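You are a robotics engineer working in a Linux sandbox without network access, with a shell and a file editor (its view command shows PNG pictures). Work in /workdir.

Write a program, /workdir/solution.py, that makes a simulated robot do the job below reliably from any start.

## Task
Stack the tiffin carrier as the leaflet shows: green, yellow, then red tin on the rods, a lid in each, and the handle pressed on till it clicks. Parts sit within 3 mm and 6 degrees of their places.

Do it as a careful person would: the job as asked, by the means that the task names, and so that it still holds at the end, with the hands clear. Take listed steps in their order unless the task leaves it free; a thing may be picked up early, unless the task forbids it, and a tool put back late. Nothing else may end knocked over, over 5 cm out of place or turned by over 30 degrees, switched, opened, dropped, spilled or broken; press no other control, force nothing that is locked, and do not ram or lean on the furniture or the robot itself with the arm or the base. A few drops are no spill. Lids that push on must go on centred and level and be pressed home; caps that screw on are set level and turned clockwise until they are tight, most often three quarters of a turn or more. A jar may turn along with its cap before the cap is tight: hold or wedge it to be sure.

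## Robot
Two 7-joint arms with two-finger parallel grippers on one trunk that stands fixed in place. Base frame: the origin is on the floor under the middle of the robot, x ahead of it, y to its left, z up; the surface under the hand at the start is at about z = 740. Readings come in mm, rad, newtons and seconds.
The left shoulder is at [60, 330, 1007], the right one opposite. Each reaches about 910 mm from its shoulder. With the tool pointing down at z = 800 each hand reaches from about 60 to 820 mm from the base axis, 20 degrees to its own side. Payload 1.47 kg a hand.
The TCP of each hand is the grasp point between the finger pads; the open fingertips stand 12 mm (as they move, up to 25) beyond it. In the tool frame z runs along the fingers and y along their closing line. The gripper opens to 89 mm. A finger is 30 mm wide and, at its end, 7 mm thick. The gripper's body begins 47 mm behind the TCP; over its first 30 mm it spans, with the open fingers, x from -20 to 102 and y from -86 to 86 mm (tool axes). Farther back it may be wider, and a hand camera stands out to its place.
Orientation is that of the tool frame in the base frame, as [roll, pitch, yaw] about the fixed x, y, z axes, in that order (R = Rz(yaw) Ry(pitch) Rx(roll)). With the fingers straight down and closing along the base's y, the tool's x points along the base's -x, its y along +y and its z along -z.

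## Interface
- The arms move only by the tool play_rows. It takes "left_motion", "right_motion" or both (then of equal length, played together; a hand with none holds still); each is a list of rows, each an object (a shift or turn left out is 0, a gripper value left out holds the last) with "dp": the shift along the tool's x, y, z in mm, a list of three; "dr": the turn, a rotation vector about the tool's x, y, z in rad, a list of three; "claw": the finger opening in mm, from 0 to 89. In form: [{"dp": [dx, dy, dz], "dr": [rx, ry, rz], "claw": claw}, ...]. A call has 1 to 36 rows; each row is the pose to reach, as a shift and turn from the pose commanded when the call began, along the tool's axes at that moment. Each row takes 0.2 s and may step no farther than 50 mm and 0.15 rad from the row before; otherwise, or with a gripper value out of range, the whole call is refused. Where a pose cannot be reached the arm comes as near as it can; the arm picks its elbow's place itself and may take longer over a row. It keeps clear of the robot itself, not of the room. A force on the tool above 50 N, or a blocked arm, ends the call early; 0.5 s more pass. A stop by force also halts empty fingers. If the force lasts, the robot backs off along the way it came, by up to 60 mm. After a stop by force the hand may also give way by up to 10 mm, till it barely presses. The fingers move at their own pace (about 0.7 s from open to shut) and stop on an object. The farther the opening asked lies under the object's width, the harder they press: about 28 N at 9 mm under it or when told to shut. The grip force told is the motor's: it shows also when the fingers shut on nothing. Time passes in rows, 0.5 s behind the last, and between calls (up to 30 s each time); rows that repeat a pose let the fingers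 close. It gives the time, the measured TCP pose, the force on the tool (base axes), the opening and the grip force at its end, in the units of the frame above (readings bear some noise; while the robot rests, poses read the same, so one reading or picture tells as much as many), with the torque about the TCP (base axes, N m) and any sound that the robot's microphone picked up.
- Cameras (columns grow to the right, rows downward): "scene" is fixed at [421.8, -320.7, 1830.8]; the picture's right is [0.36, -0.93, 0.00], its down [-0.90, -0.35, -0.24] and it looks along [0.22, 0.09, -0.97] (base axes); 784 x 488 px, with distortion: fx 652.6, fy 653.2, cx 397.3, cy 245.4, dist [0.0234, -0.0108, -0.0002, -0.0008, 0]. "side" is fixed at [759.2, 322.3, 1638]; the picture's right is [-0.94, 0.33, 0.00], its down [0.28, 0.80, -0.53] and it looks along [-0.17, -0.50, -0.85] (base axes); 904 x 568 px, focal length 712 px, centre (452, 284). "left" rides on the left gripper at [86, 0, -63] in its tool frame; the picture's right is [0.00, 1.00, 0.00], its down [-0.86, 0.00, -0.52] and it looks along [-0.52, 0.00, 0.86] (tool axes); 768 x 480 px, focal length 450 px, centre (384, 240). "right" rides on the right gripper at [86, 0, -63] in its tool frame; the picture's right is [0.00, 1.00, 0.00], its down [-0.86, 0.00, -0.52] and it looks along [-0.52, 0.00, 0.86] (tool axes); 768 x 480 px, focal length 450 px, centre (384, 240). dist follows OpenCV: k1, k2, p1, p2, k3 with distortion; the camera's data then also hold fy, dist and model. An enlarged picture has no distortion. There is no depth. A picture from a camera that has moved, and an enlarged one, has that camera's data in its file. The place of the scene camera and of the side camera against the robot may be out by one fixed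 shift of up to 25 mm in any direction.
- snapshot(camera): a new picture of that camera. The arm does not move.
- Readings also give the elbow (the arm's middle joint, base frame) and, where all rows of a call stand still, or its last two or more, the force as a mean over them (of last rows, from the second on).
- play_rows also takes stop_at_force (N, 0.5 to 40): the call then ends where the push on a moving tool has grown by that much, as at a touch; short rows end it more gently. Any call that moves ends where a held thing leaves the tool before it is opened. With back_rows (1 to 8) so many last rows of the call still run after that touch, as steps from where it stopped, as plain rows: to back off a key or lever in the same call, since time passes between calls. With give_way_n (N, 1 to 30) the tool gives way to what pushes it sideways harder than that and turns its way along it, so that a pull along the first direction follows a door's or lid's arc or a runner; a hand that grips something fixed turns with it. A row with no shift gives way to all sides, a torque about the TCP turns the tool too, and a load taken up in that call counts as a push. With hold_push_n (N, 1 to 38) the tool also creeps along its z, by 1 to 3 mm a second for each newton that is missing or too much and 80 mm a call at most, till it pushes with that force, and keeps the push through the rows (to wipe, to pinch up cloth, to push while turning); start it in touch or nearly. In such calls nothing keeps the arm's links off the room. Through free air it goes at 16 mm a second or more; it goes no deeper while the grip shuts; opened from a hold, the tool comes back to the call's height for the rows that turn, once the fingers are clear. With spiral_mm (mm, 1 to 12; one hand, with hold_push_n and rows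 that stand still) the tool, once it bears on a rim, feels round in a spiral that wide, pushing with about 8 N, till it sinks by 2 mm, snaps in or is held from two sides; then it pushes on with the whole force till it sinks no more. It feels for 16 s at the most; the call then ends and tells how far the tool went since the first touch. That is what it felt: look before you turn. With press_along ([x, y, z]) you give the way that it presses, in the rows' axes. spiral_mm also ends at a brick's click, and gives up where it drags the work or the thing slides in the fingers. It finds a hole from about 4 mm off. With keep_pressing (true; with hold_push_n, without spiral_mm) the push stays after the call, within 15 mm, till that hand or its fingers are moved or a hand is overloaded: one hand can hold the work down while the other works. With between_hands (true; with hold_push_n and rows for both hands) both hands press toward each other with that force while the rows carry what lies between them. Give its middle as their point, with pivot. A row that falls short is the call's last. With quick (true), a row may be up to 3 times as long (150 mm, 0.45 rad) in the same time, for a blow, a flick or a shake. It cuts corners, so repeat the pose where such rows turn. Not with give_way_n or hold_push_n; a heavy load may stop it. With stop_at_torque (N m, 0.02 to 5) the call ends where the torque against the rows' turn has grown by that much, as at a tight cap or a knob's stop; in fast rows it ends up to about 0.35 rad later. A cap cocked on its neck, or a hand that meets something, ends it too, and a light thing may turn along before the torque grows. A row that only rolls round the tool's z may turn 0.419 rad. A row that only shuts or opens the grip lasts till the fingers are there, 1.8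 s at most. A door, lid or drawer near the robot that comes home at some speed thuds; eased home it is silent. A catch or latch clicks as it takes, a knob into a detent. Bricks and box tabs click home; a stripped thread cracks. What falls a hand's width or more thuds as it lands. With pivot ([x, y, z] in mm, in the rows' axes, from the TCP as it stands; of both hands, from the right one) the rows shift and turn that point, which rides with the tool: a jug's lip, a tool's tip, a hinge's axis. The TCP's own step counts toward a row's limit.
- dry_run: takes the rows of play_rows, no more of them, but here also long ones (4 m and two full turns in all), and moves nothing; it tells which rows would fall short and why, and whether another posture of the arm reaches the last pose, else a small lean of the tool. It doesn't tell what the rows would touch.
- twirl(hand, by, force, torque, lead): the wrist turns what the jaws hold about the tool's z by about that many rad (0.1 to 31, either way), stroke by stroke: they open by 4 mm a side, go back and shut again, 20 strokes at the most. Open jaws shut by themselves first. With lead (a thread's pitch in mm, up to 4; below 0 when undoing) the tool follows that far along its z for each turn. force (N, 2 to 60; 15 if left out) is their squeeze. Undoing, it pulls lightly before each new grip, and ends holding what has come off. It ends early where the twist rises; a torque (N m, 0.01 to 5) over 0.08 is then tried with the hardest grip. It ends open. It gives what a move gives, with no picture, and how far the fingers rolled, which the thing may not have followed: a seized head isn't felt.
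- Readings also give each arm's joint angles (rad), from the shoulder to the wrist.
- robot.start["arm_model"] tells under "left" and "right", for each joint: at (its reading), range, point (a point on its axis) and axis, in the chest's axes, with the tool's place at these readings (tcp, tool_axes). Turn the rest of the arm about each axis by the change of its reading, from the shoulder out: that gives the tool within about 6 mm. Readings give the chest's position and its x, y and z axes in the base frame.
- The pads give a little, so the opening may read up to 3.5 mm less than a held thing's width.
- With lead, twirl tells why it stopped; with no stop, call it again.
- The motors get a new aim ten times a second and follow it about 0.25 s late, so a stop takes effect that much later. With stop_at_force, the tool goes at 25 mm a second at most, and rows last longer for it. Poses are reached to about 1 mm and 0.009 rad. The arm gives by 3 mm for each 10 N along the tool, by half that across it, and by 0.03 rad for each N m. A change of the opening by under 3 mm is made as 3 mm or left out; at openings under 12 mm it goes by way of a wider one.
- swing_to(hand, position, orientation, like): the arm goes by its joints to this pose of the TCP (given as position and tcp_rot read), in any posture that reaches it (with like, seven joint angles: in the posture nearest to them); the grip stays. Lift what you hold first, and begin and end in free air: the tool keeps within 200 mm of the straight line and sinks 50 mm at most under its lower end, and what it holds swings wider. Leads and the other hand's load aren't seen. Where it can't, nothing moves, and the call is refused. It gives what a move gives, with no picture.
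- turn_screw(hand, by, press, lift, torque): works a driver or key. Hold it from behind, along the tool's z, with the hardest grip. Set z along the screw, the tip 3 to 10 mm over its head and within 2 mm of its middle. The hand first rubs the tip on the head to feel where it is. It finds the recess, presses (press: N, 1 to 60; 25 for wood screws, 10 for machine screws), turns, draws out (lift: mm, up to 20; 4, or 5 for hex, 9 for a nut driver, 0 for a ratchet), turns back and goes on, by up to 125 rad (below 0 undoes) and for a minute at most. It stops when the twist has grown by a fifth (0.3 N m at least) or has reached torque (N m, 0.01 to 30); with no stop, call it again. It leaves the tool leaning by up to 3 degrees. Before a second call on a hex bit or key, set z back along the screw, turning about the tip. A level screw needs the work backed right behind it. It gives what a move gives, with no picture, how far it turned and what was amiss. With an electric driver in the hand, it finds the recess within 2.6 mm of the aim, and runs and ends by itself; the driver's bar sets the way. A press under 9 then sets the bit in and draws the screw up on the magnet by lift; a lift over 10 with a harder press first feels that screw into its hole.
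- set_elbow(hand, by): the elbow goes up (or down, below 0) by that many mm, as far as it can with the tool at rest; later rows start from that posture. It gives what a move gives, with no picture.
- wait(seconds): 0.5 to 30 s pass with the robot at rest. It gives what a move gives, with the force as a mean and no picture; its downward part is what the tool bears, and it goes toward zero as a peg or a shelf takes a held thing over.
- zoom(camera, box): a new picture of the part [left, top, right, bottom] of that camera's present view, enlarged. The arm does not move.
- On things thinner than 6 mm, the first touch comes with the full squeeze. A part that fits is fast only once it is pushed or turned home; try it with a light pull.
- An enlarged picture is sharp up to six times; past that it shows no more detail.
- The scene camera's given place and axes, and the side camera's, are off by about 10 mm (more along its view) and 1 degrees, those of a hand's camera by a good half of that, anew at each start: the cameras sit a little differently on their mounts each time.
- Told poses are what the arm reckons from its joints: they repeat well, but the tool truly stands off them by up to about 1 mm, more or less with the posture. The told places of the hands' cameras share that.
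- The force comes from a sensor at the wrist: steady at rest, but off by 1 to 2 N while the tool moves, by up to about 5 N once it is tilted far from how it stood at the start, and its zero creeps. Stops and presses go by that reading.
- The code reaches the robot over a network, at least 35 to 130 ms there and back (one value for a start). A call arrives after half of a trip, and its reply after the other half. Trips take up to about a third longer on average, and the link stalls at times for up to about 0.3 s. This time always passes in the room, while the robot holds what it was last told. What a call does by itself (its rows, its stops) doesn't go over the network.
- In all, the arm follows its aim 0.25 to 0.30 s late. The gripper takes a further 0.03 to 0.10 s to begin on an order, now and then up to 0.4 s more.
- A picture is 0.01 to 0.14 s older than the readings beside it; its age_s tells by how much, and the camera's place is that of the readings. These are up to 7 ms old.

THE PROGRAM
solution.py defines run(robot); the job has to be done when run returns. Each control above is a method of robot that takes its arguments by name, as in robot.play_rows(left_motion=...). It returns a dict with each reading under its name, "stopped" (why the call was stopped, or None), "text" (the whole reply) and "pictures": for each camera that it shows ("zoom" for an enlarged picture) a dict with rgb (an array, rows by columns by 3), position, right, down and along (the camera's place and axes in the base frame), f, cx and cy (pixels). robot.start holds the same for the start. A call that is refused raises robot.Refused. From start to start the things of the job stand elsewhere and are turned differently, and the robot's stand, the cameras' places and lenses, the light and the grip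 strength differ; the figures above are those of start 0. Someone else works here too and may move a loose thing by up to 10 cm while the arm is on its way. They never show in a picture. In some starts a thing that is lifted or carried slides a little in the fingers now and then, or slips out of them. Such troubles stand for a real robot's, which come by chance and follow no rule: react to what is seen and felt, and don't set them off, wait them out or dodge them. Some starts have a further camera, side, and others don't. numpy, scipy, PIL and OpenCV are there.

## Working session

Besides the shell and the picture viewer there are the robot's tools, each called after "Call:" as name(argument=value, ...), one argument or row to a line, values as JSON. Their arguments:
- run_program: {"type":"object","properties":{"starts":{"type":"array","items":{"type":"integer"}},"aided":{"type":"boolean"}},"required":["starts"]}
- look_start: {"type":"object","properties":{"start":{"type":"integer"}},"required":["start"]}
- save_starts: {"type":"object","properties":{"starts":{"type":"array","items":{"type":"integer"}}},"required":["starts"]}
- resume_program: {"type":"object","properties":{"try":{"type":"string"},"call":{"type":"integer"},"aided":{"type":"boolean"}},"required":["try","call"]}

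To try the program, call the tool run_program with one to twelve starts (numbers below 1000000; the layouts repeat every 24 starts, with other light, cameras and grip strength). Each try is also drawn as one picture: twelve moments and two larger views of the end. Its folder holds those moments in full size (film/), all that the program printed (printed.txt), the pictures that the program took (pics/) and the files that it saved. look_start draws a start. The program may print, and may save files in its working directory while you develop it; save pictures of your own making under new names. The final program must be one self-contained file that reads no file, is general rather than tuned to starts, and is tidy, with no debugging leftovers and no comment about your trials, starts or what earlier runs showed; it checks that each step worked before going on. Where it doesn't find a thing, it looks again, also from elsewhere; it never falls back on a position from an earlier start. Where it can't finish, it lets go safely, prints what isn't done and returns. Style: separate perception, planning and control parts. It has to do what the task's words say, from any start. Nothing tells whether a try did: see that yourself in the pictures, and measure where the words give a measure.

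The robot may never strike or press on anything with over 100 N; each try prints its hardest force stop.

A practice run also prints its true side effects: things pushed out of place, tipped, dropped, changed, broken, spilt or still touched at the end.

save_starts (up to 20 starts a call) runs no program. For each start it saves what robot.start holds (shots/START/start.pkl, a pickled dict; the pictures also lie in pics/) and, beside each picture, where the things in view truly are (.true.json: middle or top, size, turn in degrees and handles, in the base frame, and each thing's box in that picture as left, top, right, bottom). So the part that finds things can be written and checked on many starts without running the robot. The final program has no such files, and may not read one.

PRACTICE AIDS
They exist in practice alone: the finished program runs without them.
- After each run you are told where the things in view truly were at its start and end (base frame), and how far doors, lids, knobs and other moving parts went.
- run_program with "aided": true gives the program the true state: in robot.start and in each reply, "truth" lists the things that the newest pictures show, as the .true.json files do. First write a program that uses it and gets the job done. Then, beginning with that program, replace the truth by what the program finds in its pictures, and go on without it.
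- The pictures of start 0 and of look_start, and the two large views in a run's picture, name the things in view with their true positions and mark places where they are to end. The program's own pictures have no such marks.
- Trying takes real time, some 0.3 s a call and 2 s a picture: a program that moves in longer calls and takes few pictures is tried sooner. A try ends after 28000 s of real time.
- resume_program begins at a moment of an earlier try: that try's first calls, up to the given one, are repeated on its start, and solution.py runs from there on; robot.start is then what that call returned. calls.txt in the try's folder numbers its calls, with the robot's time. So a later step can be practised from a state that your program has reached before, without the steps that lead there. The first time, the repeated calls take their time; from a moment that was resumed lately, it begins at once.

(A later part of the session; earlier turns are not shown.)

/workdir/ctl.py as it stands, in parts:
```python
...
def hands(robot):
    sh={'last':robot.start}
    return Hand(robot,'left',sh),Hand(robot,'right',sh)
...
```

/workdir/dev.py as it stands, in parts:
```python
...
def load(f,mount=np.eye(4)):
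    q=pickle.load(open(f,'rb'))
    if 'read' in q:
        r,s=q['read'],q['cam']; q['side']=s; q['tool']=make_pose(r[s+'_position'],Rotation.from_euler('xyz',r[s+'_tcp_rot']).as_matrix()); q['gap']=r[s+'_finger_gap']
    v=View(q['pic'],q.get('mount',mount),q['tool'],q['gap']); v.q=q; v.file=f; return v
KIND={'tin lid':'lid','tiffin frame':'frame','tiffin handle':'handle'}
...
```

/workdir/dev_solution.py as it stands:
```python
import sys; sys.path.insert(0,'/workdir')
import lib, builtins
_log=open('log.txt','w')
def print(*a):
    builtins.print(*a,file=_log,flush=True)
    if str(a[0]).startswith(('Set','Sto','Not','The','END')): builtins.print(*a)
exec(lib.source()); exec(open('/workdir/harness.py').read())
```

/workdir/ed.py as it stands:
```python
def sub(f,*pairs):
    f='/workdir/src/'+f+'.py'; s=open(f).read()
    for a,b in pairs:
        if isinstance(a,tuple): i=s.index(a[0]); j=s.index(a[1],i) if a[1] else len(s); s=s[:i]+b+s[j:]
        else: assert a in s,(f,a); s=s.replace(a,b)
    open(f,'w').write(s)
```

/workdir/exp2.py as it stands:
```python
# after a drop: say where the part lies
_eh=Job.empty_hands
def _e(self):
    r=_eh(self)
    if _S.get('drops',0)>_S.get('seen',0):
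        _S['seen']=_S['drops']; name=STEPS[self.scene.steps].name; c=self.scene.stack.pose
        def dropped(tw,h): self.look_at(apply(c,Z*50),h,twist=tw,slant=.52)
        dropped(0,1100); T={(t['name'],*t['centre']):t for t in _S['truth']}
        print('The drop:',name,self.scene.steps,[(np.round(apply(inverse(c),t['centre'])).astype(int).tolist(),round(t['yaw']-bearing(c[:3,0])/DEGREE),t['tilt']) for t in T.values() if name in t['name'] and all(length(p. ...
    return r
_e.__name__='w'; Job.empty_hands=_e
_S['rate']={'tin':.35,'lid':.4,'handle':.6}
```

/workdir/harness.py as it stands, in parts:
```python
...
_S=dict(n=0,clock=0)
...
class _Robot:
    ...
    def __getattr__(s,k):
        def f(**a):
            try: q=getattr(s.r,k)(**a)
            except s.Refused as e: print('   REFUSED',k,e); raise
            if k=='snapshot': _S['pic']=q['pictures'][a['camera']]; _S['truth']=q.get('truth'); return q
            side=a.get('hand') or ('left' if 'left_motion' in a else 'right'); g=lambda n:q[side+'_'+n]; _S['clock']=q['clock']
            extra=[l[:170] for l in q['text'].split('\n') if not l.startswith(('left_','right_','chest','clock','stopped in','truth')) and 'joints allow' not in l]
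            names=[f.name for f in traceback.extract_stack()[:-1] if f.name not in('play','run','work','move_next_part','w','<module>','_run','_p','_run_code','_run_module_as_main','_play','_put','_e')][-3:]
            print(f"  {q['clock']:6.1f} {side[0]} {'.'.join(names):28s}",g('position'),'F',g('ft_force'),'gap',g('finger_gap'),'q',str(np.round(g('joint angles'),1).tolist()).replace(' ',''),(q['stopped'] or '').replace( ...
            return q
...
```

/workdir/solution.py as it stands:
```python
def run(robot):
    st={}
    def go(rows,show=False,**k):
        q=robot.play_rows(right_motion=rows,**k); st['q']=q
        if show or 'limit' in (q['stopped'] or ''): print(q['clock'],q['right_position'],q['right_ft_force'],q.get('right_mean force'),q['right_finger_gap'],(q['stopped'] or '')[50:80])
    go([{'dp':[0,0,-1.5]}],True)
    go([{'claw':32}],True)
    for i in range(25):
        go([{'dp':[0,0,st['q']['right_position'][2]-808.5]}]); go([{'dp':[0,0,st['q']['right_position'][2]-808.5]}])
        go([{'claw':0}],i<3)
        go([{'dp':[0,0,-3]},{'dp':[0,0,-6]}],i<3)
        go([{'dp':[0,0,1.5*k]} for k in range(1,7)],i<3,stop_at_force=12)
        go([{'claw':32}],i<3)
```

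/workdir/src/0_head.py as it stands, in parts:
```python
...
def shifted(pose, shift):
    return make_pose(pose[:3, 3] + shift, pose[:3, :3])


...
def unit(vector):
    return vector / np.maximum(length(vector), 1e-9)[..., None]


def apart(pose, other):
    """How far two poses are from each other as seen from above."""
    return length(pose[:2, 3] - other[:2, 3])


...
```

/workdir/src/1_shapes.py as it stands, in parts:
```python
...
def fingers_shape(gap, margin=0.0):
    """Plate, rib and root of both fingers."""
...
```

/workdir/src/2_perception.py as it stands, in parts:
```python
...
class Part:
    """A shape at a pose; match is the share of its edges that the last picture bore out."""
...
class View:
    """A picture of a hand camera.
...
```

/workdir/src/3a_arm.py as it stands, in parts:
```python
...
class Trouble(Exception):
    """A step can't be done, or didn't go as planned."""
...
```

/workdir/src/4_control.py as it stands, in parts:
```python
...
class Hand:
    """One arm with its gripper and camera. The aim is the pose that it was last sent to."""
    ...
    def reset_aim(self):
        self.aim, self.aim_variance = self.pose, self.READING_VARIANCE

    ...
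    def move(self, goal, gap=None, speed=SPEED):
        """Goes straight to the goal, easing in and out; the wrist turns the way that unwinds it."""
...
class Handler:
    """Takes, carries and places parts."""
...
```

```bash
        for tool in plan_route(hand.arm, held, grasp, turned, ends, self.scene.others()):
            if length(difference(tool, hand.aim) / MM_AND_DEGREES) > 4:
                hand.move(tool)

    def let_go(self):
        load, self.load = self.load, None
        load.hand.release(HOLDS[load.part.kind].opening)

    def set_down(self, goal):
        """Puts the held part on the table."""
        hand, tool = self.load.hand, goal @ self.load.grasp.pose
        turned = tool_pose(tool[:3, 3], yaw_and_lean(tool)[0]) if lies_flat(tool) else tool
        self.carry(turned, [(goal[:3, 3], 0)])
        hand.move(shifted(tool, Z * APPROACH))
        hand.feel(-Z * (APPROACH + 10))
        self.scene.loose.append(self.load.part.at(goal))
        self.let_go()

    def lift_over_rods(self, goal):
        hand, part = self.load.hand, self.load.part
        over = at_height(goal, TABLE + PASS_LEVEL) @ self.load.grasp.pose
        if not self.scene.at_stack(part):
            self.carry(over, staging_points(hand.arm, self.scene.stack))
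            hand.move(hand.arm.within_reach(at_height(hand.aim, over[2, 3])))
        elif hand.feel(Z * (over[2, 3] - hand.aim[2, 3]), FIRM_TOUCH):
            raise Trouble(f"the {part.name} is caught on the frame")
        hand.move(over)

    def line_up(self, place, level):
        """Brings the held part over its place on the frame, by one picture that shows both."""
        hand, hold = self.load.hand, HOLDS[self.load.part.kind]
        view, tool = hand.look(), hand.pose
        held = self.load.held_at(tool)
        pivot = make_pose(apply(held.pose, Z * hold.height), tool[:3, :3])
        held = fit(view, held, hold.leeway, [self.scene.stack], pivot)
        if held.match < SURE_MATCH:
            raise Trouble(f"the {held.name} sits askew in the fingers")
        stack = fit(view, self.scene.stack, doubt(2, 1, 0.2, 0.2), [held])
        if 0 < stack.match < POOR_MATCH:
            raise Trouble("the frame has moved")
        hand.move(stack.pose @ at_height(place, level) @ inverse(held.pose) @ tool)

    def seat(self, depth):
        """Lets the held part down this far, feeling round if it catches. Tells whether it sits."""
        hand = self.load.hand
        home = hand.aim[2, 3] - depth
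        hand.feel(-Z * (depth + 3), FIRM_TOUCH)
        if hand.pose[2, 3] > home + 5:
            hand.press(8, spiral_mm=4)
            hand.feel(Z * (home - 3 - hand.pose[2, 3]), FIRM_TOUCH)
        return hand.pose[2, 3] < home + 5

    def put_on(self, goal):
        """Takes the held part over the rods and down to its seat."""
        hand, step = self.load.hand, STEPS[self.scene.steps]
        place, hover = inverse(self.scene.stack.pose) @ goal, step.entry + 7
        self.lift_over_rods(goal)
        self.line_up(place, PASS_LEVEL)
        if hand.feel(Z * (hover - PASS_LEVEL), FIRM_TOUCH / 2):
            raise Trouble(f"the {step.name} met something above its place")
        for _ in range(SEATING_TRIES):
            self.line_up(place, hover)
            above = hand.aim
            if self.seat(hover - step.seat):
                self.let_go()
                return
            hand.move(shifted(above, Z * 3), speed=SLOW_SPEED)
        raise Trouble(f"the {step.name} doesn't go on")

    def put_aside(self):
        """Sets a part that is still held on a free spot."""
        if not self.load:
            return
        hand, held = self.load.hand, self.load.held_at(self.load.hand.aim)
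        self.scene.forget(held)
        if hand.holding:
            plan = plan_setting_down(hand.arm, hand.arm, held, [(0, self.load.grasp)], self.scene)
            if plan:
                self.set_down(plan.goal)

    def empty_hands(self):
        """Sets down what is still held: on a free spot or, failing that, on what is right below."""
        with suppress(Trouble, self.hands.main.robot.Refused):
            self.put_aside()
        self.load = None
        for hand in self.hands:
            if hand.holding:
                hand.feel(Z * (TABLE - hand.aim[2, 3]))
                hand.release(hand.gap + 14)

    def press_handle(self):
        """Presses on the handle's grip with shut fingers, harder each time, till it clicks."""
        hand = self.hands.use(self.hands.main.arm)
        hand.travel(shifted(plan_pressing(hand.arm, self.scene.stack), Z * 20), gap=0)
        if not hand.feel(-Z * 30):
            raise Trouble("the fingers missed the handle")
        for force in CLICK_FORCES:
            if not hand.clicked:
                hand.press(force)
        hand.feel(Z * 55, 40)


E
cat > src/5_job.py <<'E'
# ============================================================================================== job

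MOST_TRIES = 9


class Job:
    """Does the leaflet's steps. Each one counts only once a picture of the stack shows it."""

    def __init__(self, robot):
        self.troubles = (Trouble, robot.Refused)
        self.hands, self.scene = Hands(robot), Scene()
        self.scout, self.handler = Scout(self.hands, self.scene), Handler(self.hands, self.scene)

    def steps_left(self):
        left = [f"put on the {step.name}" for step in STEPS[self.scene.steps:]]
        if left or not self.hands.main.clicked:
            left.append("press the handle till it clicks")
        return left

    def move_next_part(self):
        """Moves the next part: onto the stack if it can, else to where it is easier to take."""
        self.hands.main.clicked = False
        part = self.scout.locate(STEPS[self.scene.steps].name)
        plan = plan_transfer(self.hands.main.arm, self.hands.helper.arm, part, self.scene)
        self.handler.pick(plan.arm, part, plan.grasp)
        if plan.stacks:
            self.handler.put_on(plan.goal)
        else:
            self.handler.set_down(plan.goal)

    def work(self):
        """Goes on till all is done or one step has used up its tries."""
        tries = Counter()
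        while tries[self.scene.steps] < MOST_TRIES:
            tries[self.scene.steps] += 1
            try:
                self.handler.empty_hands()
                self.scout.check_stack()
                if not self.steps_left():
                    return
                if self.scene.steps < len(STEPS):
                    self.move_next_part()
                else:
                    self.handler.press_handle()
            except self.troubles as trouble:
                print(f"Setback: {trouble}.")

    def finish(self):
        """Lets go, takes the hands away, and says what isn't done."""
        for action in (self.handler.empty_hands, *(hand.park for hand in self.hands)):
            with suppress(*self.troubles):
                action()
        if self.steps_left():
            print(f"Not done: {', '.join(self.steps_left())}.")
        else:
            print("The carrier is stacked and its handle has clicked.")


def run(robot):
    job = Job(robot)
    try:
        job.work()
    except Exception as fault:  # whatever it is, the hands must still let go
        print(f"Stopping on a fault: {fault!r}.")
    job.finish()
E
cat > src/3b_plan.py <<'E'
@dataclass
class Grasp:
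    """The tool's pose in a part's frame.

    With a floor gap, the fingertips feel for the floor under them and grip that far off it.
    """

    pose: np.ndarray
    cost: float
    floor_gap: float = 0.0


@dataclass
class Hold:
    """How a kind of part is held: the fingers' gap on it and off it, and how it may shift in them.

    The leeway counts in the tool's axes, about the point of the part's axis at this height.
    """

    grasps: list
    width: float
    opening: float
    height: float
    leeway: np.ndarray


@dataclass
class Transfer:
    """An arm's taking a part by a grasp to a goal, which is on the stack or on the table."""

    arm: Arm
    grasp: Grasp
    goal: np.ndarray
    cost: float
    stacks: bool


def pinch(point, yaw, lean, overlap, aside=0.0):
    """The tool with the point between its pads and their lowest corner this far below it."""
    inset = (overlap - (PAD_HALF_WIDTH - abs(aside)) * abs(np.sin(lean))) / np.cos(lean)
    return (tool_pose(point, yaw, lean * heading(yaw - np.pi / 2)[:2])
            @ make_pose((aside, 0, inset - FINGERTIP)))


def tin_grasps():
    """By the wall, about midway between the ears."""
    offsets = np.array([0, 15, -15, 30, -30, 45, -45]) * DEGREE
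    for offset, side, flip, lean in itertools.product(offsets, HALF_TURNS, HALF_TURNS, LEANS):
        rim = 49.5 * heading(offset + side + np.pi / 2) + Z * TIN_HEIGHT
        yield Grasp(pinch(rim, offset + side + flip, lean, 21), 2 * abs(offset) + 5 * abs(lean))


def lid_grasps():
    """By the knob."""
    for yaw, lean in itertools.product(np.arange(0, 360, 30) * DEGREE, LEANS):
        yield Grasp(pinch(Z * 9, yaw, lean, 5.5, min(40 * lean, 10)), 5 * abs(lean), floor_gap=2.4)


def handle_grasps():
    """By the grip: from its top, or from either side for when it lies."""
    rolls = np.array([0, 8, 16, 25, 35, 82, 90, 96, 104, 110]) * DEGREE
    rolls, leans = np.unique([rolls, -rolls]), np.unique([LEANS, -LEANS])
    for x, roll, flip, lean in itertools.product((0, 20, -20), rolls, HALF_TURNS, leans):
        grip, cost = make_pose((x, 0, GRIP_HEIGHT), turn(X * roll)), 5 * abs(lean) + abs(x) / 20
        if abs(roll) < np.pi / 4:
            yield Grasp(grip @ pinch(ORIGIN, flip, lean, 16), cost + 4 * abs(roll))
        else:
            yield Grasp(grip @ pinch(ORIGIN, flip, lean, GRIP_RADIUS - 1.5),
                        cost + 4 * abs(abs(roll) - np.pi / 2), floor_gap=1.0)


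HOLDS = {
    "tin": Hold(list(tin_grasps()), 5.0, 22, 38, MM_AND_DEGREES * [0.7, 0.5, 4, 2, 3, 3]),
    "lid": Hold(list(lid_grasps()), 17.8, 32, 9, MM_AND_DEGREES * [3, 1, 3, 3, 3, 0.1]),
    "handle": Hold(list(handle_grasps()), 15.9, 24, 40, MM_AND_DEGREES * [3, 0.5, 3, 4, 3, 0.5]),
}


def lies_flat(tool):
    return tool[2, 2] > -0.7


def backed_off(tool, distance):
    """The tool moved off what is between its fingers: up along their pads or, if flat, level."""
    if lies_flat(tool):
        return shifted(tool, -1.6 * distance * unit(tool[:3, 2] * (X + Y)))
    return shifted(tool, distance * unit(Z - tool[2, 1] * tool[:3, 1]))


def crowding(arm, tool, gap, obstacles):
    """A cost for the things that the hand passes closely on its way down to this pose."""
    points = np.vstack([obstacle.points for obstacle in obstacles])
    points = points[(points[:, 2] > TABLE + 60) | (length(points[:, :2] - tool[:2, 3]) < 150)]
    least, near = arm.clearance(tool, gap, points), backed_off(tool, APPROACH)
    for height in np.linspace(near[2, 3], max(near[2, 3], TRAVEL_HEIGHT), 4):
        least = min(least, arm.clearance(arm.within_reach(at_height(near, height)), gap, points))
        if least < LEAST_ROOM:
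            return np.inf
    return 0.3 * max(GOOD_ROOM - least, 0)


def overhang(tool, part):
    """A cost for camera or knuckles sticking out behind a part toward the leaning leaflet."""
    bulges = apply(tool, [(108, 13, -60), (108, -13, -60), (0, 68, -35), (0, -68, -35)])
    farthest = (bulges[:, 0] - 0.55 * (bulges[:, 2] - TABLE)).max()
    return 0.1 * max(farthest - max(part.points[:, 0].max(), SPOTS[:, 0].max() + RADIUS), 0)


def pick_options(arm, part, obstacles):
    """The grasps by which this arm can take the part from above, each with what it costs."""
    hold, options = HOLDS[part.kind], []
    for grasp in hold.grasps:
        tool = part.pose @ grasp.pose
        cost = grasp.cost + arm.strain(backed_off(tool, APPROACH)) if tool[2, 2] < -0.75 else np.inf
        if cost < np.inf:
            cost += crowding(arm, tool, hold.opening, obstacles) + overhang(tool, part)
        if cost < np.inf:
            options.append((cost, grasp))
    return options


def best_transfer(arm, part, options, goals, obstacles, stacks=False):
    """The transfer by the cheapest pair of grasp and goal, or None."""
    height = TABLE + (PASS_LEVEL if stacks else CARRY_LEVEL)
    pairs = [(cost + arm.strain(at_height(goal, height) @ grasp.pose), grasp, goal)
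             for cost, grasp in options for goal in goals if (goal @ grasp.pose)[2, 2] < -0.31]
    least, best = np.inf, None
    for cost, grasp, goal in sorted(pairs, key=lambda pair: pair[0]):
        if cost >= least:
            break
        cost += crowding(arm, goal @ grasp.pose, HOLDS[part.kind].opening, obstacles)
        if cost < least:
            least, best = cost, Transfer(arm, grasp, goal, cost, stacks)
    return best


def plan_stacking(arm, part, scene):
    """A transfer that takes the part straight to its place on the stack, or None."""
    seat, obstacles = scene.stack.pose @ scene.next_place(), scene.others(part)
    yaws = np.arange(0, 360, 15) * DEGREE if part.kind == "lid" else HALF_TURNS
    goals = [seat @ make_pose(rotation=turn(Z * yaw)) for yaw in yaws]
    options = pick_options(arm, part, obstacles)
    return best_transfer(arm, part, options, goals, obstacles, stacks=True)


def plan_setting_down(arm, taker, part, options, scene):
    """A transfer to a free spot where the taker arm gets at the part easily, or None.

    Where its grasp allows, the taker stands a lying handle on the edge of its bar, to tip upright.
    """
    obstacles = scene.others(part)

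    def awkwardness(spot):
        room = min(length(spot[:2] - other.middle[:2]) - 50 * (other is scene.stack)
                   for other in obstacles)
        stretch = max(length(spot[:2] - taker.shoulder[:2]) - 560, 0)
        return length(spot - part.middle) + 12 * max(170 - room, 0) + 3 * stretch

    spots = sorted((spot for spot in SPOTS if arm.covers(spot) and taker.covers(spot)),
                   key=awkwardness)[:25]
    stances = [(0.0 if part.upright else LYING_ROLL, np.arange(0, 360, 45) * DEGREE)]
    if arm is taker and not part.upright:
        stances.insert(0, (TIPPING_ROLL, HALF_TURNS))
    for (roll, yaws), spot in itertools.product(stances, spots):
        goals = [make_pose(spot + Z * BAR_HALF_WIDTH * np.sin(roll),
                           turn(Z * (taker.outward(make_pose(spot)) + yaw)) @ turn(X * way))
                 for yaw in yaws for way in {roll, -roll}]
        plan = best_transfer(arm, part, options, goals, obstacles)
        if plan:
            return plan
    return None


def plan_transfer(main, helper, part, scene):
    """The part's next move: onto the stack if that is easy, else to where it is easier to take."""
    direct = plan_stacking(main, part, scene) if part.upright else None
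    if direct and direct.cost < DETOUR_COST:
        return direct
    plans = [direct] + [
        plan_setting_down(arm, main, part, pick_options(arm, part, scene.others(part)), scene)
        for arm in (main, helper)]
    if not any(plans):
        raise Trouble(f"the {part.name} can't be taken where it lies")

    def total_cost(plan):
        if plan.stacks:
            return plan.cost
        last = plan_stacking(main, part.at(on_table(plan.goal)), scene)
        detours = 1 if part.at(plan.goal).upright else 2
        return plan.cost + DETOUR_COST * detours + (last.cost if last else np.inf)

    return min(filter(None, plans), key=total_cost)


def plan_pressing(arm, stack):
    """The tool with its shut fingertips across the grip of the handle on the stack."""
    top = apply(stack.pose, Z * (STEPS[-1].seat + GRIP_HEIGHT + GRIP_RADIUS))
    above = min((tool_pose(top + Z * 45, bearing(stack.pose[:3, 1]) + flip) for flip in HALF_TURNS),
                key=lambda tool: abs(arm.twist(tool)))
    return make_pose(top, arm.within_reach(above)[:3, :3]) @ make_pose(-Z * fingertip_depth(0))


def corners(arm, start, ends, obstacles):
    """A short way from the start to one of the ends that keeps to bare table where it can.

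    Each end is a point with a cost for going there.
    """
    ends, end_costs = zip(*ends)
    nodes = np.vstack([start, ends, [spot for spot in SPOTS if arm.covers(spot)]])[:, :2]
    legs = nodes - nodes[:, None]
    samples = nodes[:, None] + legs * np.linspace(0, 1, 12)[:, None, None, None]
    nearness = sum(np.maximum((STACK_BERTH if obstacle.kind == "frame" else PART_BERTH)
                              - length(samples - obstacle.middle[:2]), 0) for obstacle in obstacles)
    costs, before = dijkstra(length(legs) * (1 + nearness.mean(0) / 8) + 50, indices=0,
                             return_predecessors=True)
    way = [1 + np.argmin((costs + 15 * nearness[0, :, 0])[1:1 + len(ends)] + end_costs)]
    while way[0]:
        way.insert(0, before[way[0]])
    return nodes[way]


def plan_route(arm, part, grasp, tool, ends, obstacles):
    """Tool poses that carry the part to an end, turned like this tool, as low as is safe."""
    way = corners(arm, part.pose[:3, 3], ends, obstacles)
    covered = np.r_[0, np.cumsum(length(np.diff(way, axis=0)) + 1)]
    turned = between(arm.state(part.pose @ grasp.pose), arm.state(tool), covered / covered[-1])
    points, held = np.vstack([obstacle.points for obstacle in obstacles]), inverse(grasp.pose)

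    def above(corner, level):
        carried = part.at(turned[corner] @ held)
        shift = np.r_[way[corner] - carried.pose[:2, 3], TABLE + level - carried.points[:, 2].min()]
        return arm.within_reach(shifted(turned[corner], shift))

    def clear(pose):
        return min(arm.clearance(pose, HOLDS[part.kind].opening, points),
                   part.shape.distance(apply(inverse(pose @ held), points))) > GOOD_ROOM - 1

    route, lifted = [], part.points[:, 2].min() - TABLE + LIFT
    for corner in range(len(way) - 1):
        for level in np.maximum((CARRY_LEVEL, 95, 130, PASS_LEVEL), 0 if corner else lifted):
            leg = [above(corner, level), above(corner + 1, level)]
            if all(map(clear, between(*map(arm.state, leg), np.linspace(0, 1, 20)))):
                break
        route += leg
    return route


def staging_points(arm, stack):
    """Places where a part can be raised, with a cost where it would come in across a rod's tip."""
    around = [(apply(stack.pose, STACK_BERTH * heading(angle)), 450 * (abs(np.cos(angle)) > 0.4))
              for angle in np.arange(0, 360, 10) * DEGREE]
    return [(point, cost) for point, cost in around if arm.covers(point)] or around


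E
cat > e1.py <<'E'
from ed import sub
sub('0_head',
 (('"""Stacks a tiffin','from contextlib'),'''"""Stacks a tiffin carrier: green, yellow and red tin on the rods, a lid in each, then the handle.

Lengths are in mm, angles in rad and forces in N. A pose is a 4 x 4 matrix, in the base frame
unless it says otherwise. Heights count from the floor and levels from the table. The parts are:

  geometry    poses and vectors
  shapes      models of the carrier's parts and of the gripper, and the leaflet's steps
  perception  finds and measures parts by fitting their edges to the hand cameras' pictures
  planning    chooses arms, grasps, goals and routes; it moves nothing
  control     moves the hands: to look, to take, to place and to press
  job         goes through the steps, checks each one and tries again after a setback
"""
import itertools
from collections import Counter, deque
'''),
 ('''X, Y, Z = np.eye(3)
DEGREE = np.pi / 180
''','''X, Y, Z = np.eye(3)
ORIGIN = np.zeros(3)
DEGREE = np.pi / 180
MM_AND_DEGREES = np.array([1, 1, 1, DEGREE, DEGREE, DEGREE])
HALF_TURNS = (0.0, np.pi)
'''),
 ('position=(0, 0, 0), rotation=np.eye(3)','position=ORIGIN, rotation=(X, Y, Z)'))
sub('1_shapes',
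 ('SHARP, FAINT = 1.0, 0.3\n','PAD_HALF_WIDTH, FINGERTIP, FINGER_LINK, WIDEST_GAP = 16.0, 25.0, 55.0, 89.0\nSHARP, FAINT = 1.0, 0.3  # how much an edge counts in a picture\n'),
 ('ring(0 * Z,','ring(ORIGIN,'),
 (('def fingertip_depth','@lru_cache'),'''def fingertip_depth(gap):
    """How far the fingertips, which swing on links, stand beyond the TCP."""
    return FINGERTIP - FINGER_LINK + np.sqrt(FINGER_LINK ** 2 - (gap / 2 - 9) ** 2)


def fingers_shape(gap, margin=0.0):
    """Plate, rib and root of both fingers."""
    tip, inner = fingertip_depth(gap), gap / 2
    sections = ((PAD_HALF_WIDTH, 7, tip), (8, 14, tip - 9), (14, 26, tip - 41))
    return Shape(Block((-half_width - margin, side * (inner - margin), -47),
                       (half_width + margin, side * (inner + thickness + margin), front + margin))
                 for side in (-1, 1) for half_width, thickness, front in sections)


def finger_edges(gap):
    """The edges of pads, plates and ribs that a hand's own camera sees of its fingers.

    Their ends count along the tool's x, outward from the pad and back from the fingertip.
    """
    edges = [((11.6, 0.15, 0.9), (-14.4, 0.15, 0.9), 14), ((-15.2, 0.15, 2), (-15.2, 0.15, 18), 12),
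             ((15.6, 2.7, 2.3), (15.6, 6.3, 2.3), 6), ((15.6, 7, 3), (15.6, 7, 11), 10),
             ((7.2, 11, 11), (7.2, 13.5, 11), 5), ((7.2, 14.1, 12), (7.2, 14.1, 28), 12)]
    corner = np.array([0, gap / 2, -fingertip_depth(gap)])
    return Shape([], [line(*((corner + ends) * [1, side, -1]), SHARP, count)
                      for *ends, count in edges for side in (-1, 1)])


'''),
 ('"""A step of the leaflet: the part, and its heights on the frame as it engages and as it sits."""','"""A step of the leaflet: the part, and its levels as it engages and as it sits."""'))
sub('2_perception',
 ('GOOD_MATCH, SURE_MATCH, LAYERS = 0.6, 0.68, 8\n','POOR_MATCH, GOOD_MATCH, SURE_MATCH = 0.45, 0.6, 0.68\nDIRECTIONS = 8  # of edges in a picture\n'),
 ('LAYERS','DIRECTIONS'),
 (('    """A picture of a hand camera.','        self.rgb = picture'),'''    """A picture of a hand camera.

    The mount is the camera's true pose in its told frame; masks are parts that are in the way.
    """

    def __init__(self, picture, mount=None, masks=()):
        axes = np.array([picture["right"], picture["down"], picture["along"]]).T
        told = make_pose(picture["position"], Rotation.from_matrix(axes).as_matrix())
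        self.camera = told if mount is None else told @ mount
        self.eye, self.masks = self.camera[:3, 3], masks
        self.focal, self.centre = picture["f"], np.array([picture["cx"], picture["cy"]]) - 0.5
'''),
 ('''            grain = grain_of(self.slopes)
            grain *= cv2.Canny(*((16 * slope).astype(np.int16) for slope in self.slopes), 20, 20) > 0
''','''            ridges = cv2.Canny(*((16 * slope).astype(np.int16) for slope in self.slopes), 20, 20)
            grain = grain_of(self.slopes) * (ridges > 0)
'''),
 ('''        return unit(self.project(points + 0.1 * directions) - self.project(points))[:, ::-1] * [1, -1]
''','''        """Unit vectors in the picture, across the edges that run through these points."""
        along = unit(self.project(points + 0.1 * directions) - self.project(points))
        return along[:, ::-1] * [1, -1]
'''),
 ('return np.array([sideways, sideways, height, tilt * DEGREE, tilt * DEGREE, yaw * DEGREE])','return MM_AND_DEGREES * [sideways, sideways, height, tilt, tilt, yaw]'),
 ('''            best = scores.max(), shifted(pose, view.camera[:3, :2] @ shifts[scores.argmax()] / scale)
''','''            shift = view.camera[:3, :2] @ shifts[scores.argmax()] / scale
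            best = scores.max(), shifted(pose, shift)
'''),
 ('''    It keeps within about the leeway, which counts along and about the axes of the pivot.
''','''    It keeps within about the leeway, which counts along and about the axes of the pivot. Its
    match is 0 where too little of it shows.
'''),
 (('def measure_mount','def peaks'),'''def measure_mount(picture, tool, gap):
    """The camera's mount as the fingers in its picture show it, or None if they don't."""
    view, fingers = View(picture), Part("fingers", finger_edges(gap), tool)
    for sideways, angle in ((8, 0.01), (8, 0.01), (3, 0.4), (1, 0.4)):
        fingers = fit(view, fingers, doubt(sideways, 2 * sideways, angle, angle))
    if fingers.match < 0.8:
        return None
    return inverse(view.camera) @ tool @ inverse(fingers.pose) @ view.camera


def measure_part(view, part, others):
    """The part, whose pose is roughly known, as a close view shows it."""
    return fit(view, part, doubt(3, 2, 0.8, 0.1 if part.kind == "lid" else 1), others)


'''),
 ('''        for roll, height in ((0, GRIP_HEIGHT), (LYING_ROLL, GRIP_RADIUS), (-LYING_ROLL, GRIP_RADIUS)):
            grip = view.eye + ray * (floor + height - view.eye[2]) / ray[2]
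''','''        for roll in (0, LYING_ROLL, -LYING_ROLL):
            height = floor + (GRIP_RADIUS if roll else GRIP_HEIGHT)
            grip = view.eye + ray * (height - view.eye[2]) / ray[2]
'''),
 ('''    tilts = [0 * Z] + [tilt * DEGREE * heading(way * DEGREE)
                       for''','''    tilts = [ORIGIN] + [tilt * DEGREE * heading(way * DEGREE)
                        for'''),
 (('class Scene:',None),'''def stack_of(stacked, pose):
    """The frame as one part with those stacked on it, whose poses are in the frame's axes."""
    shape = sum((part.shape.moved(part.pose) for part in stacked), SHAPES["frame"])
    return Part("frame", shape, pose)


def on_table(pose):
    """The level pose on the table that is nearest to this one."""
    return make_pose(np.r_[pose[:2, 3], TABLE], turn(Z * bearing(pose[:3, 0])))


def stack_guesses(view, last, stackings):
    """Poses for a frame that bears one of these stackings: its last one, then the best in view."""
    yield on_table(last)
    fits = []
    for stacked in stackings:
        rounds = [(part.kind, part.pose[2, 3]) for part in stacked if part.kind != "handle"]
        kind, level = rounds[-1] if rounds else ("frame", 0)
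        for guess in round_guesses(view, kind, TABLE + level):
            for yaw in np.arange(0, 180, 30) * DEGREE:
                stack = stack_of(stacked, on_table(make_pose(guess.pose[:3, 3], turn(Z * yaw))))
                fits.append(fit(view, search(view, stack, doubt(3, 0, 0, 8)), doubt(3, 1, 0.4, 2)))
    if fits:
        yield on_table(max(fits, key=lambda part: part.match).pose)


def measure_stack(view, pose, stacked):
    """The stack near this pose and what is on it, or None unless the top part shows in its place.

    Tins have play on the rods and lids in the tins, so frame and top part are each measured alone.
    """
    whole = fit(view, stack_of(stacked, pose), doubt(3, 1, 0.4, 2))
    if whole.match < GOOD_MATCH:
        return None
    if not stacked:
        return whole, []
    frame = fit(view, stack_of([], whole.pose), doubt(0.6, 0.1, 0.05, 1), [whole])
    if frame.match < GOOD_MATCH:
        return None
    top, under = stacked[-1].at(frame.pose @ stacked[-1].pose), [stack_of(stacked[:-1], frame.pose)]
    yaw = 0.01 if top.kind == "lid" else 1
    seen = fit(view, top, doubt(2, 2, 2, yaw), under)
    off = difference(seen.pose, top.pose) / MM_AND_DEGREES
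    if seen.match < GOOD_MATCH or length(off[:2]) > 3 or abs(off[2]) > 5 or length(off[3:]) > 4:
        return None
    seen = fit(view, top, doubt(2, 0.01, 0.01, yaw), under)
    stacked = [*stacked[:-1], seen.at(inverse(frame.pose) @ seen.pose)]
    return stack_of(stacked, frame.pose), stacked


class Scene:
    """What is known of the table."""

    def __init__(self):
        self.loose = []  # the parts that aren't stacked yet
        self.stacked = []  # the parts on the frame, in its axes, from the bottom up
        self.stack = None  # the frame with those parts, as one part
        self.last_seen = None  # where the part was that last dropped out of the loose ones

    @property
    def steps(self):
        """How many of the leaflet's steps are done."""
        return len(self.stacked)

    def next_place(self):
        """Where the next part is to sit, in the frame's axes: on the rods or, a lid, in its tin."""
        step = STEPS[self.steps]
        centre = self.stacked[-1].pose[:2, 3] if step.name == "lid" else (0, 0)
        return make_pose((*centre, step.seat))

    def named(self, name):
        return [part for part in self.loose if part.name == name]

    def others(self, part=None):
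        return [other for other in (*self.loose, self.stack) if other and other is not part]

    def forget(self, part):
        self.loose = [other for other in self.loose if other is not part]
        self.last_seen = part.middle

    def lacks(self, name):
        return len(self.named(name)) < [step.name for step in STEPS[self.steps:]].count(name)

    def complete(self):
        return self.stack and not any(self.lacks(step.name) for step in STEPS)

    def at_stack(self, part):
        """Whether a loose part lies on the stack or against it."""
        return apart(part.pose, self.stack.pose) < 2 * RADIUS

    def in_stack(self, part):
        """Whether what was taken for a loose part is a piece of the stack."""
        top = TABLE + STEPS[self.steps - 1].seat + 8 if self.steps else -np.inf
        return self.stack and apart(part.pose, self.stack.pose) < 50 and part.pose[2, 3] < top

    def note_parts(self, view):
        """Takes in the parts that the view shows, and drops those that it shows to be gone."""
        found = [part for part in find_parts(view) if not self.in_stack(part)]
        frames = [part for part in found if part.kind == "frame"]
        if frames and not self.stack:
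            self.stack = frames[0]
        found = [part for part in found if part.kind != "frame"]
        self.loose = found + [old for old in self.loose
                              if all(apart(old.pose, new.pose) > 50 for new in found)
                              and view.shows(old.points, self.others(old)).mean() < 0.9]
        return found + self.note_fallen(view)

    def note_fallen(self, view):
        """Takes in the next part if it went missing and shows on the stack or on other parts."""
        step = STEPS[min(self.steps, len(STEPS) - 1)]
        if self.last_seen is None or not self.lacks(step.name):
            return []
        floors = TABLE + np.array([8, 40, step.entry if step.name == "lid" else step.seat])
        known = self.loose + [part.at(self.stack.pose @ part.pose) for part in self.stacked]
        fallen = list(filter(None, [find_askew(view, step.name, floors, known)]))
        self.loose += fallen
        return fallen

    def note_stack(self, view):
        """Measures the stack, and counts the next step if it shows as done. Tells if it is seen."""
        centred = [top.at(make_pose(Z * top.pose[2, 3])) for top in self.stacked[-1:]]
        added = [Part(step.name, SHAPES[step.name.split()[-1]], self.next_place())
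                 for step in STEPS[self.steps:self.steps + 1]]
        before, after = self.stacked[:-1] + centred, self.stacked + added
        if self.confirm(view, on_table(self.stack.pose), after):
            return True
        self.note_fallen(view)
        if any(map(self.at_stack, self.loose)):
            seen = fit(view, self.stack, doubt(8, 1, 0.4, 4), self.loose)
            self.stack = seen if seen.match > GOOD_MATCH else self.stack
            return True
        return any(self.confirm(view, pose, stacked)
                   for pose in stack_guesses(view, self.stack.pose, (after, before))
                   for stacked in (after, before))

    def confirm(self, view, pose, stacked):
        """Takes in a stack of these parts near this pose, if the view shows one."""
        seen = measure_stack(view, pose, stacked)
        if seen:
            self.stack, self.stacked = seen
            self.loose = [part for part in self.loose if not self.in_stack(part)]
        return bool(seen)


'''))
sub('3a_arm',
 (('TRAVEL_HEIGHT =','class Trouble'),'''TRAVEL_HEIGHT = TABLE + ROD_HEIGHT + 50  # an empty hand passes over everything here
CARRY_LEVEL, PASS_LEVEL = 62.0, ROD_HEIGHT + 18  # a held part passes over loose parts, and rods
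APPROACH, LIFT = 35.0, 45.0  # the straight stretches into a grasp and out of a part's place
LEAST_ROOM, GOOD_ROOM = 2.5, 12.0  # between the arm and other things
PART_BERTH, STACK_BERTH = 130.0, 165.0  # that a carried part gives others, middle to middle
TIPPING_ROLL = 22 * DEGREE  # a handle that is let go at this roll tips upright
DETOUR_COST = 3.5
LEANS = np.array([0, 6, -6, 12, -12, 20, -20, 28, 36]) * DEGREE
SPOTS = np.array([(x, y, TABLE) for x in range(380, 760, 45) for y in range(-590, 420, 45)], float)


'''),
 (('    def covers','    def strain'),'''    def faces(self, point):
        """Whether a point is on this arm's side of the table, or not far across."""
        return self.sign * point[1] > -110

    def covers(self, point):
        """Whether a point is in the zone where this arm works at ease."""
        return self.faces(point) and 320 < length(point[:2] - self.shoulder[:2]) < 660

'''),
 ('''    def elbow_swing(self, tool, elbow):
''','''    def elbow_swing(self, tool, elbow):
        """How far the elbow is beside the upright plane through shoulder and tool."""
'''),
 ('"""A pose at this height from which the camera sees the target, at a slant to the fingers."""','"""A tool at this height whose camera sees the target, at this slant to the fingers."""'))
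E
python e1.py && python - <<'E'
import lib
s=lib.source()
for i,l in enumerate(s.split('\n')):
    if len(l)>100: print(i,len(l),l)
print(len(s.split('\n')))
E
sed -i "s/_pk=Job.pick/_pk=Handler.pick/; s/Job.pick=_p/Handler.pick=_p/; s/'advance','w'/'move_next_part','w'/" harness.py; sed -i "s/'Try','Giv'/'Set','Sto'/" dev_solution.py; python t_plan.py
```

```text
1640
0 r True g0.0/0 l0.0/0 y0.0/0 l0.5/1 r2.3/2 l1.0/1 h>R0.0/0 h0.0/0 6s
1 r True g0.0/1* l0.0/0* y0.0/1 l0.0/0* r0.0/1 l>L0.0/0 l0.0/0* h0.6/1 5s
2 r True g0.0/0 l0.0/0 y0.0/0[95, 62]* l>L0.0/0 l0.0/0 r0.0/1 l2.4/2* h>R0.0/1 h0.0/0 10s
3 r True g0.0/0 l1.0/4* y0.0/0 l3.1/4* r0.0/0 l>L0.0/0 l1.0/1 h>L4.5/5[192, 95]* h1.1/2 13s
4 r True g0.0/0 l0.0/0* y0.0/0 l0.5/1 r0.0/0 l>L0.0/0 l0.0/0 h2.6/5[128] 8s
5 r True g0.0/0 l1.0/4 y0.0/0 l1.7/3 r0.0/0 l>L0.0/0 l0.0/0 h0.5/1 5s
6 r True g0.0/0 l0.0/0 y0.0/0 l1.0/1* r0.0/0 l>L0.0/0 l0.0/0 h>R0.0/1 h0.0/0 12s
7 r True g0.0/1 l0.0/0* y0.0/1* l>L0.0/0 l0.0/0 r0.0/0[95] l>L1.7/2 l0.0/0 h>R2.0/3[128, 62]* h0.0/0 12s
8 r True g0.0/0 l0.0/0 y0.0/0 l1.7/3 r0.0/0 l>L0.0/0 l0.0/0 h>R3.0/3* h>R2.4/3 h0.0/0 10s
9 r True g0.0/1 l0.0/0* y0.0/0 l1.7/3* r0.0/0** l>L0.0/0 l0.0/0 h>R2.4/3 h0.0/0 8s
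10 r True g0.0/0 l0.0/0 y0.0/0 l>L0.0/0* l0.0/0* r0.0/0 l>L0.0/0 l0.0/0* h>R3.7/4* h0.0/0 11s
11 r True g0.0/0 l0.0/0 y0.0/0 l1.0/1 r0.0/0 l>L0.0/0 l0.0/0 h>R1.0/2 h0.0/0 8s
12 r True g0.0/0[95] l0.0/0* y0.0/1 l>L0.0/0 l0.0/0 r0.0/0 l1.7/2* h>R0.0/1* h0.0/0* 8s
13 r True g0.0/0 l0.0/0 y0.0/0 l1.7/3 r0.0/0 l>L0.0/0 l0.0/0 h>R0.0/0 h0.0/0 11s
14 r True g0.0/0 l0.0/0 y0.0/0 l>L1.7/2* l0.0/0 r0.0/0 l>L0.0/0 l0.0/0 h>R1.0/1* h>R3.7/4 h0.0/0 13s
15 r True g0.0/0 l0.0/0 y0.0/0 l>L0.0/0 l0.0/0 r0.0/0 l>L0.0/0 l0.0/0 h>R0.5/1[95, 62]* h0.0/0 13s
16 r True g0.0/0 l0.0/0 y0.0/0 l>L0.0/0 l0.0/0 r0.0/0 l>L0.5/1 l0.0/0 h0.0/0* 6s
17 r True g0.0/0 l0.0/0* y0.0/0 l>L0.0/0 l0.0/0 r0.0/0 l>L0.0/0 l0.0/0 h>R4.7/5* h0.0/0* 11s
18 r True g0.0/0 l0.0/0 y0.0/0 l1.0/1 r0.0/0 l>L3.1/3* l0.0/0 h>R3.7/4 h0.0/0 7s
19 r True g0.0/0 l0.0/0 y0.0/1 l1.7/3 r0.0/0 l>L0.5/1 l0.0/0[62, 95]* h1.6/3[127, 62]* 4s
20 r True g0.0/0 l0.0/0 y0.0/0 l>L0.0/0 l0.0/0 r0.0/0 l>L0.0/0[62, 95]* l0.0/0 h>R0.5/1 h0.0/0 12s
21 r True g0.0/0 l0.5/1* y>L0.0/0 y0.0/1 l1.7/3[187, 62]* r0.0/0* l>L0.0/0 l0.0/0 h>R0.0/0 h0.0/0[95, 62]* 12s
22 r True g0.0/0 l0.0/0* y0.0/0* l>L0.5/1 l0.0/0 r0.0/0 l>L0.0/0 l0.0/0 h>R0.0/0 h0.0/0 11s
23 r True g0.0/1 l0.0/0* y0.0/0 l0.5/1* r0.0/0 l>L0.5/1 l0.0/0 h>R3.0/3* h0.0/0 7s
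```

```bash
cd /workdir && cat > e1.py <<'E'
from ed import sub
sub('4_control',
 ('calls = -(-rows // MOST_ROWS)','calls = int(np.ceil(rows / MOST_ROWS))'),
 ('''    def read(self, name):''','''    def call(self, control, **arguments):
        try:
            return control(**arguments)
        except self.robot.Refused as refusal:
            raise Trouble(f"the robot refused: {refusal}") from refusal

    def read(self, name):'''),
 ('self.robot.snapshot(camera=self.side)','self.call(self.robot.snapshot, camera=self.side)'),
 ('self.robot.play_rows(**{','self.call(self.robot.play_rows, **{'),
 ('suppress(self.robot.Refused)','suppress(Trouble)'),
 ('self.robot.set_elbow(hand','self.call(self.robot.set_elbow, hand'),
 (('            self.reading = self.robot.swing_to(','            self.reset_aim()\n\n    def park'),'''            self.reading = self.call(
                self.robot.swing_to, hand=self.side, position=ready[:3, 3].tolist(),
                orientation=Rotation.from_matrix(ready[:3, :3]).as_euler("xyz").tolist(),
                like=self.ELBOW_UP)
'''),
 ('suppress(Trouble, self.hands.main.robot.Refused)','suppress(Trouble)'))
sub('5_job',('        self.troubles = (Trouble, robot.Refused)\n',''),('except self.troubles as','except Trouble as'),('suppress(*self.troubles)','suppress(Trouble)'))
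E
python e1.py
python - <<'E'
import re
s=open('/workdir/dev.py').read()
s=s.replace("View(q['pic'],q.get('mount',mount),q['tool'],q['gap'])","View(q['pic'],q.get('mount',mount),[Part('fingers',fingers_shape(q['gap'],2),q['tool'])])")
open('/workdir/dev.py','w').write(s)
s=open('/workdir/harness.py').read()
s=s.replace("not in('play',","not in('play','call',")
open('/workdir/harness.py','w').write(s)
E
cat > inject.py <<'E'
# dev only: opens the fingers on the way over the stack, to see how parts land
_rng=np.random.default_rng(int(_time.time()*1000)%2**31)
_po=Handler.put_on; _pl=Hand.play
def _put(self,goal):
    _S['inject']=_rng.random()<_S.get('rate',{}).get(self.load.part.kind,.5) and _S.get('drops',0)<_S.get('most',99); _S['goal']=goal@self.load.grasp.pose
    try: return _po(self,goal)
    finally: _S['inject']=False
_put.__name__='w'; Handler.put_on=_put
def _play(self,poses,gap=None,**o):
    if _S.get('inject') and apart(poses[-1],_S['goal'])<3 and apart(poses[0],_S['goal'])>60:
        _S['inject']=False; _S['drops']=_S.get('drops',0)+1
        d=_rng.choice([_rng.uniform(0,25),_rng.uniform(10,110)]); w=unit((poses[0][:3,3]-poses[-1][:3,3])*(X+Y)); at=shifted(poses[-1],w*d)
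        self.move(at); print(f'INJECT {_S["job"].handler.load.part.name} step {_S["job"].scene.steps} at {d:.0f}')
        _pl(self,[self.aim],self.gap+8); _pl(self,[self.aim]*3,0)
        if not self.holding: raise Trouble('it was let fall')
        poses=[p for p in poses if apart(p,poses[-1])<=d]
    return _pl(self,poses,gap,**o)
_play.__name__='w'; Hand.play=_play
E
sed -i 's/Job.empty_hands/Handler.empty_hands/g; s/self.look_at(/_S["job"].scout.look_at(/' exp2.py; cp dev_solution.py solution.py
```

```text
(no output)
```

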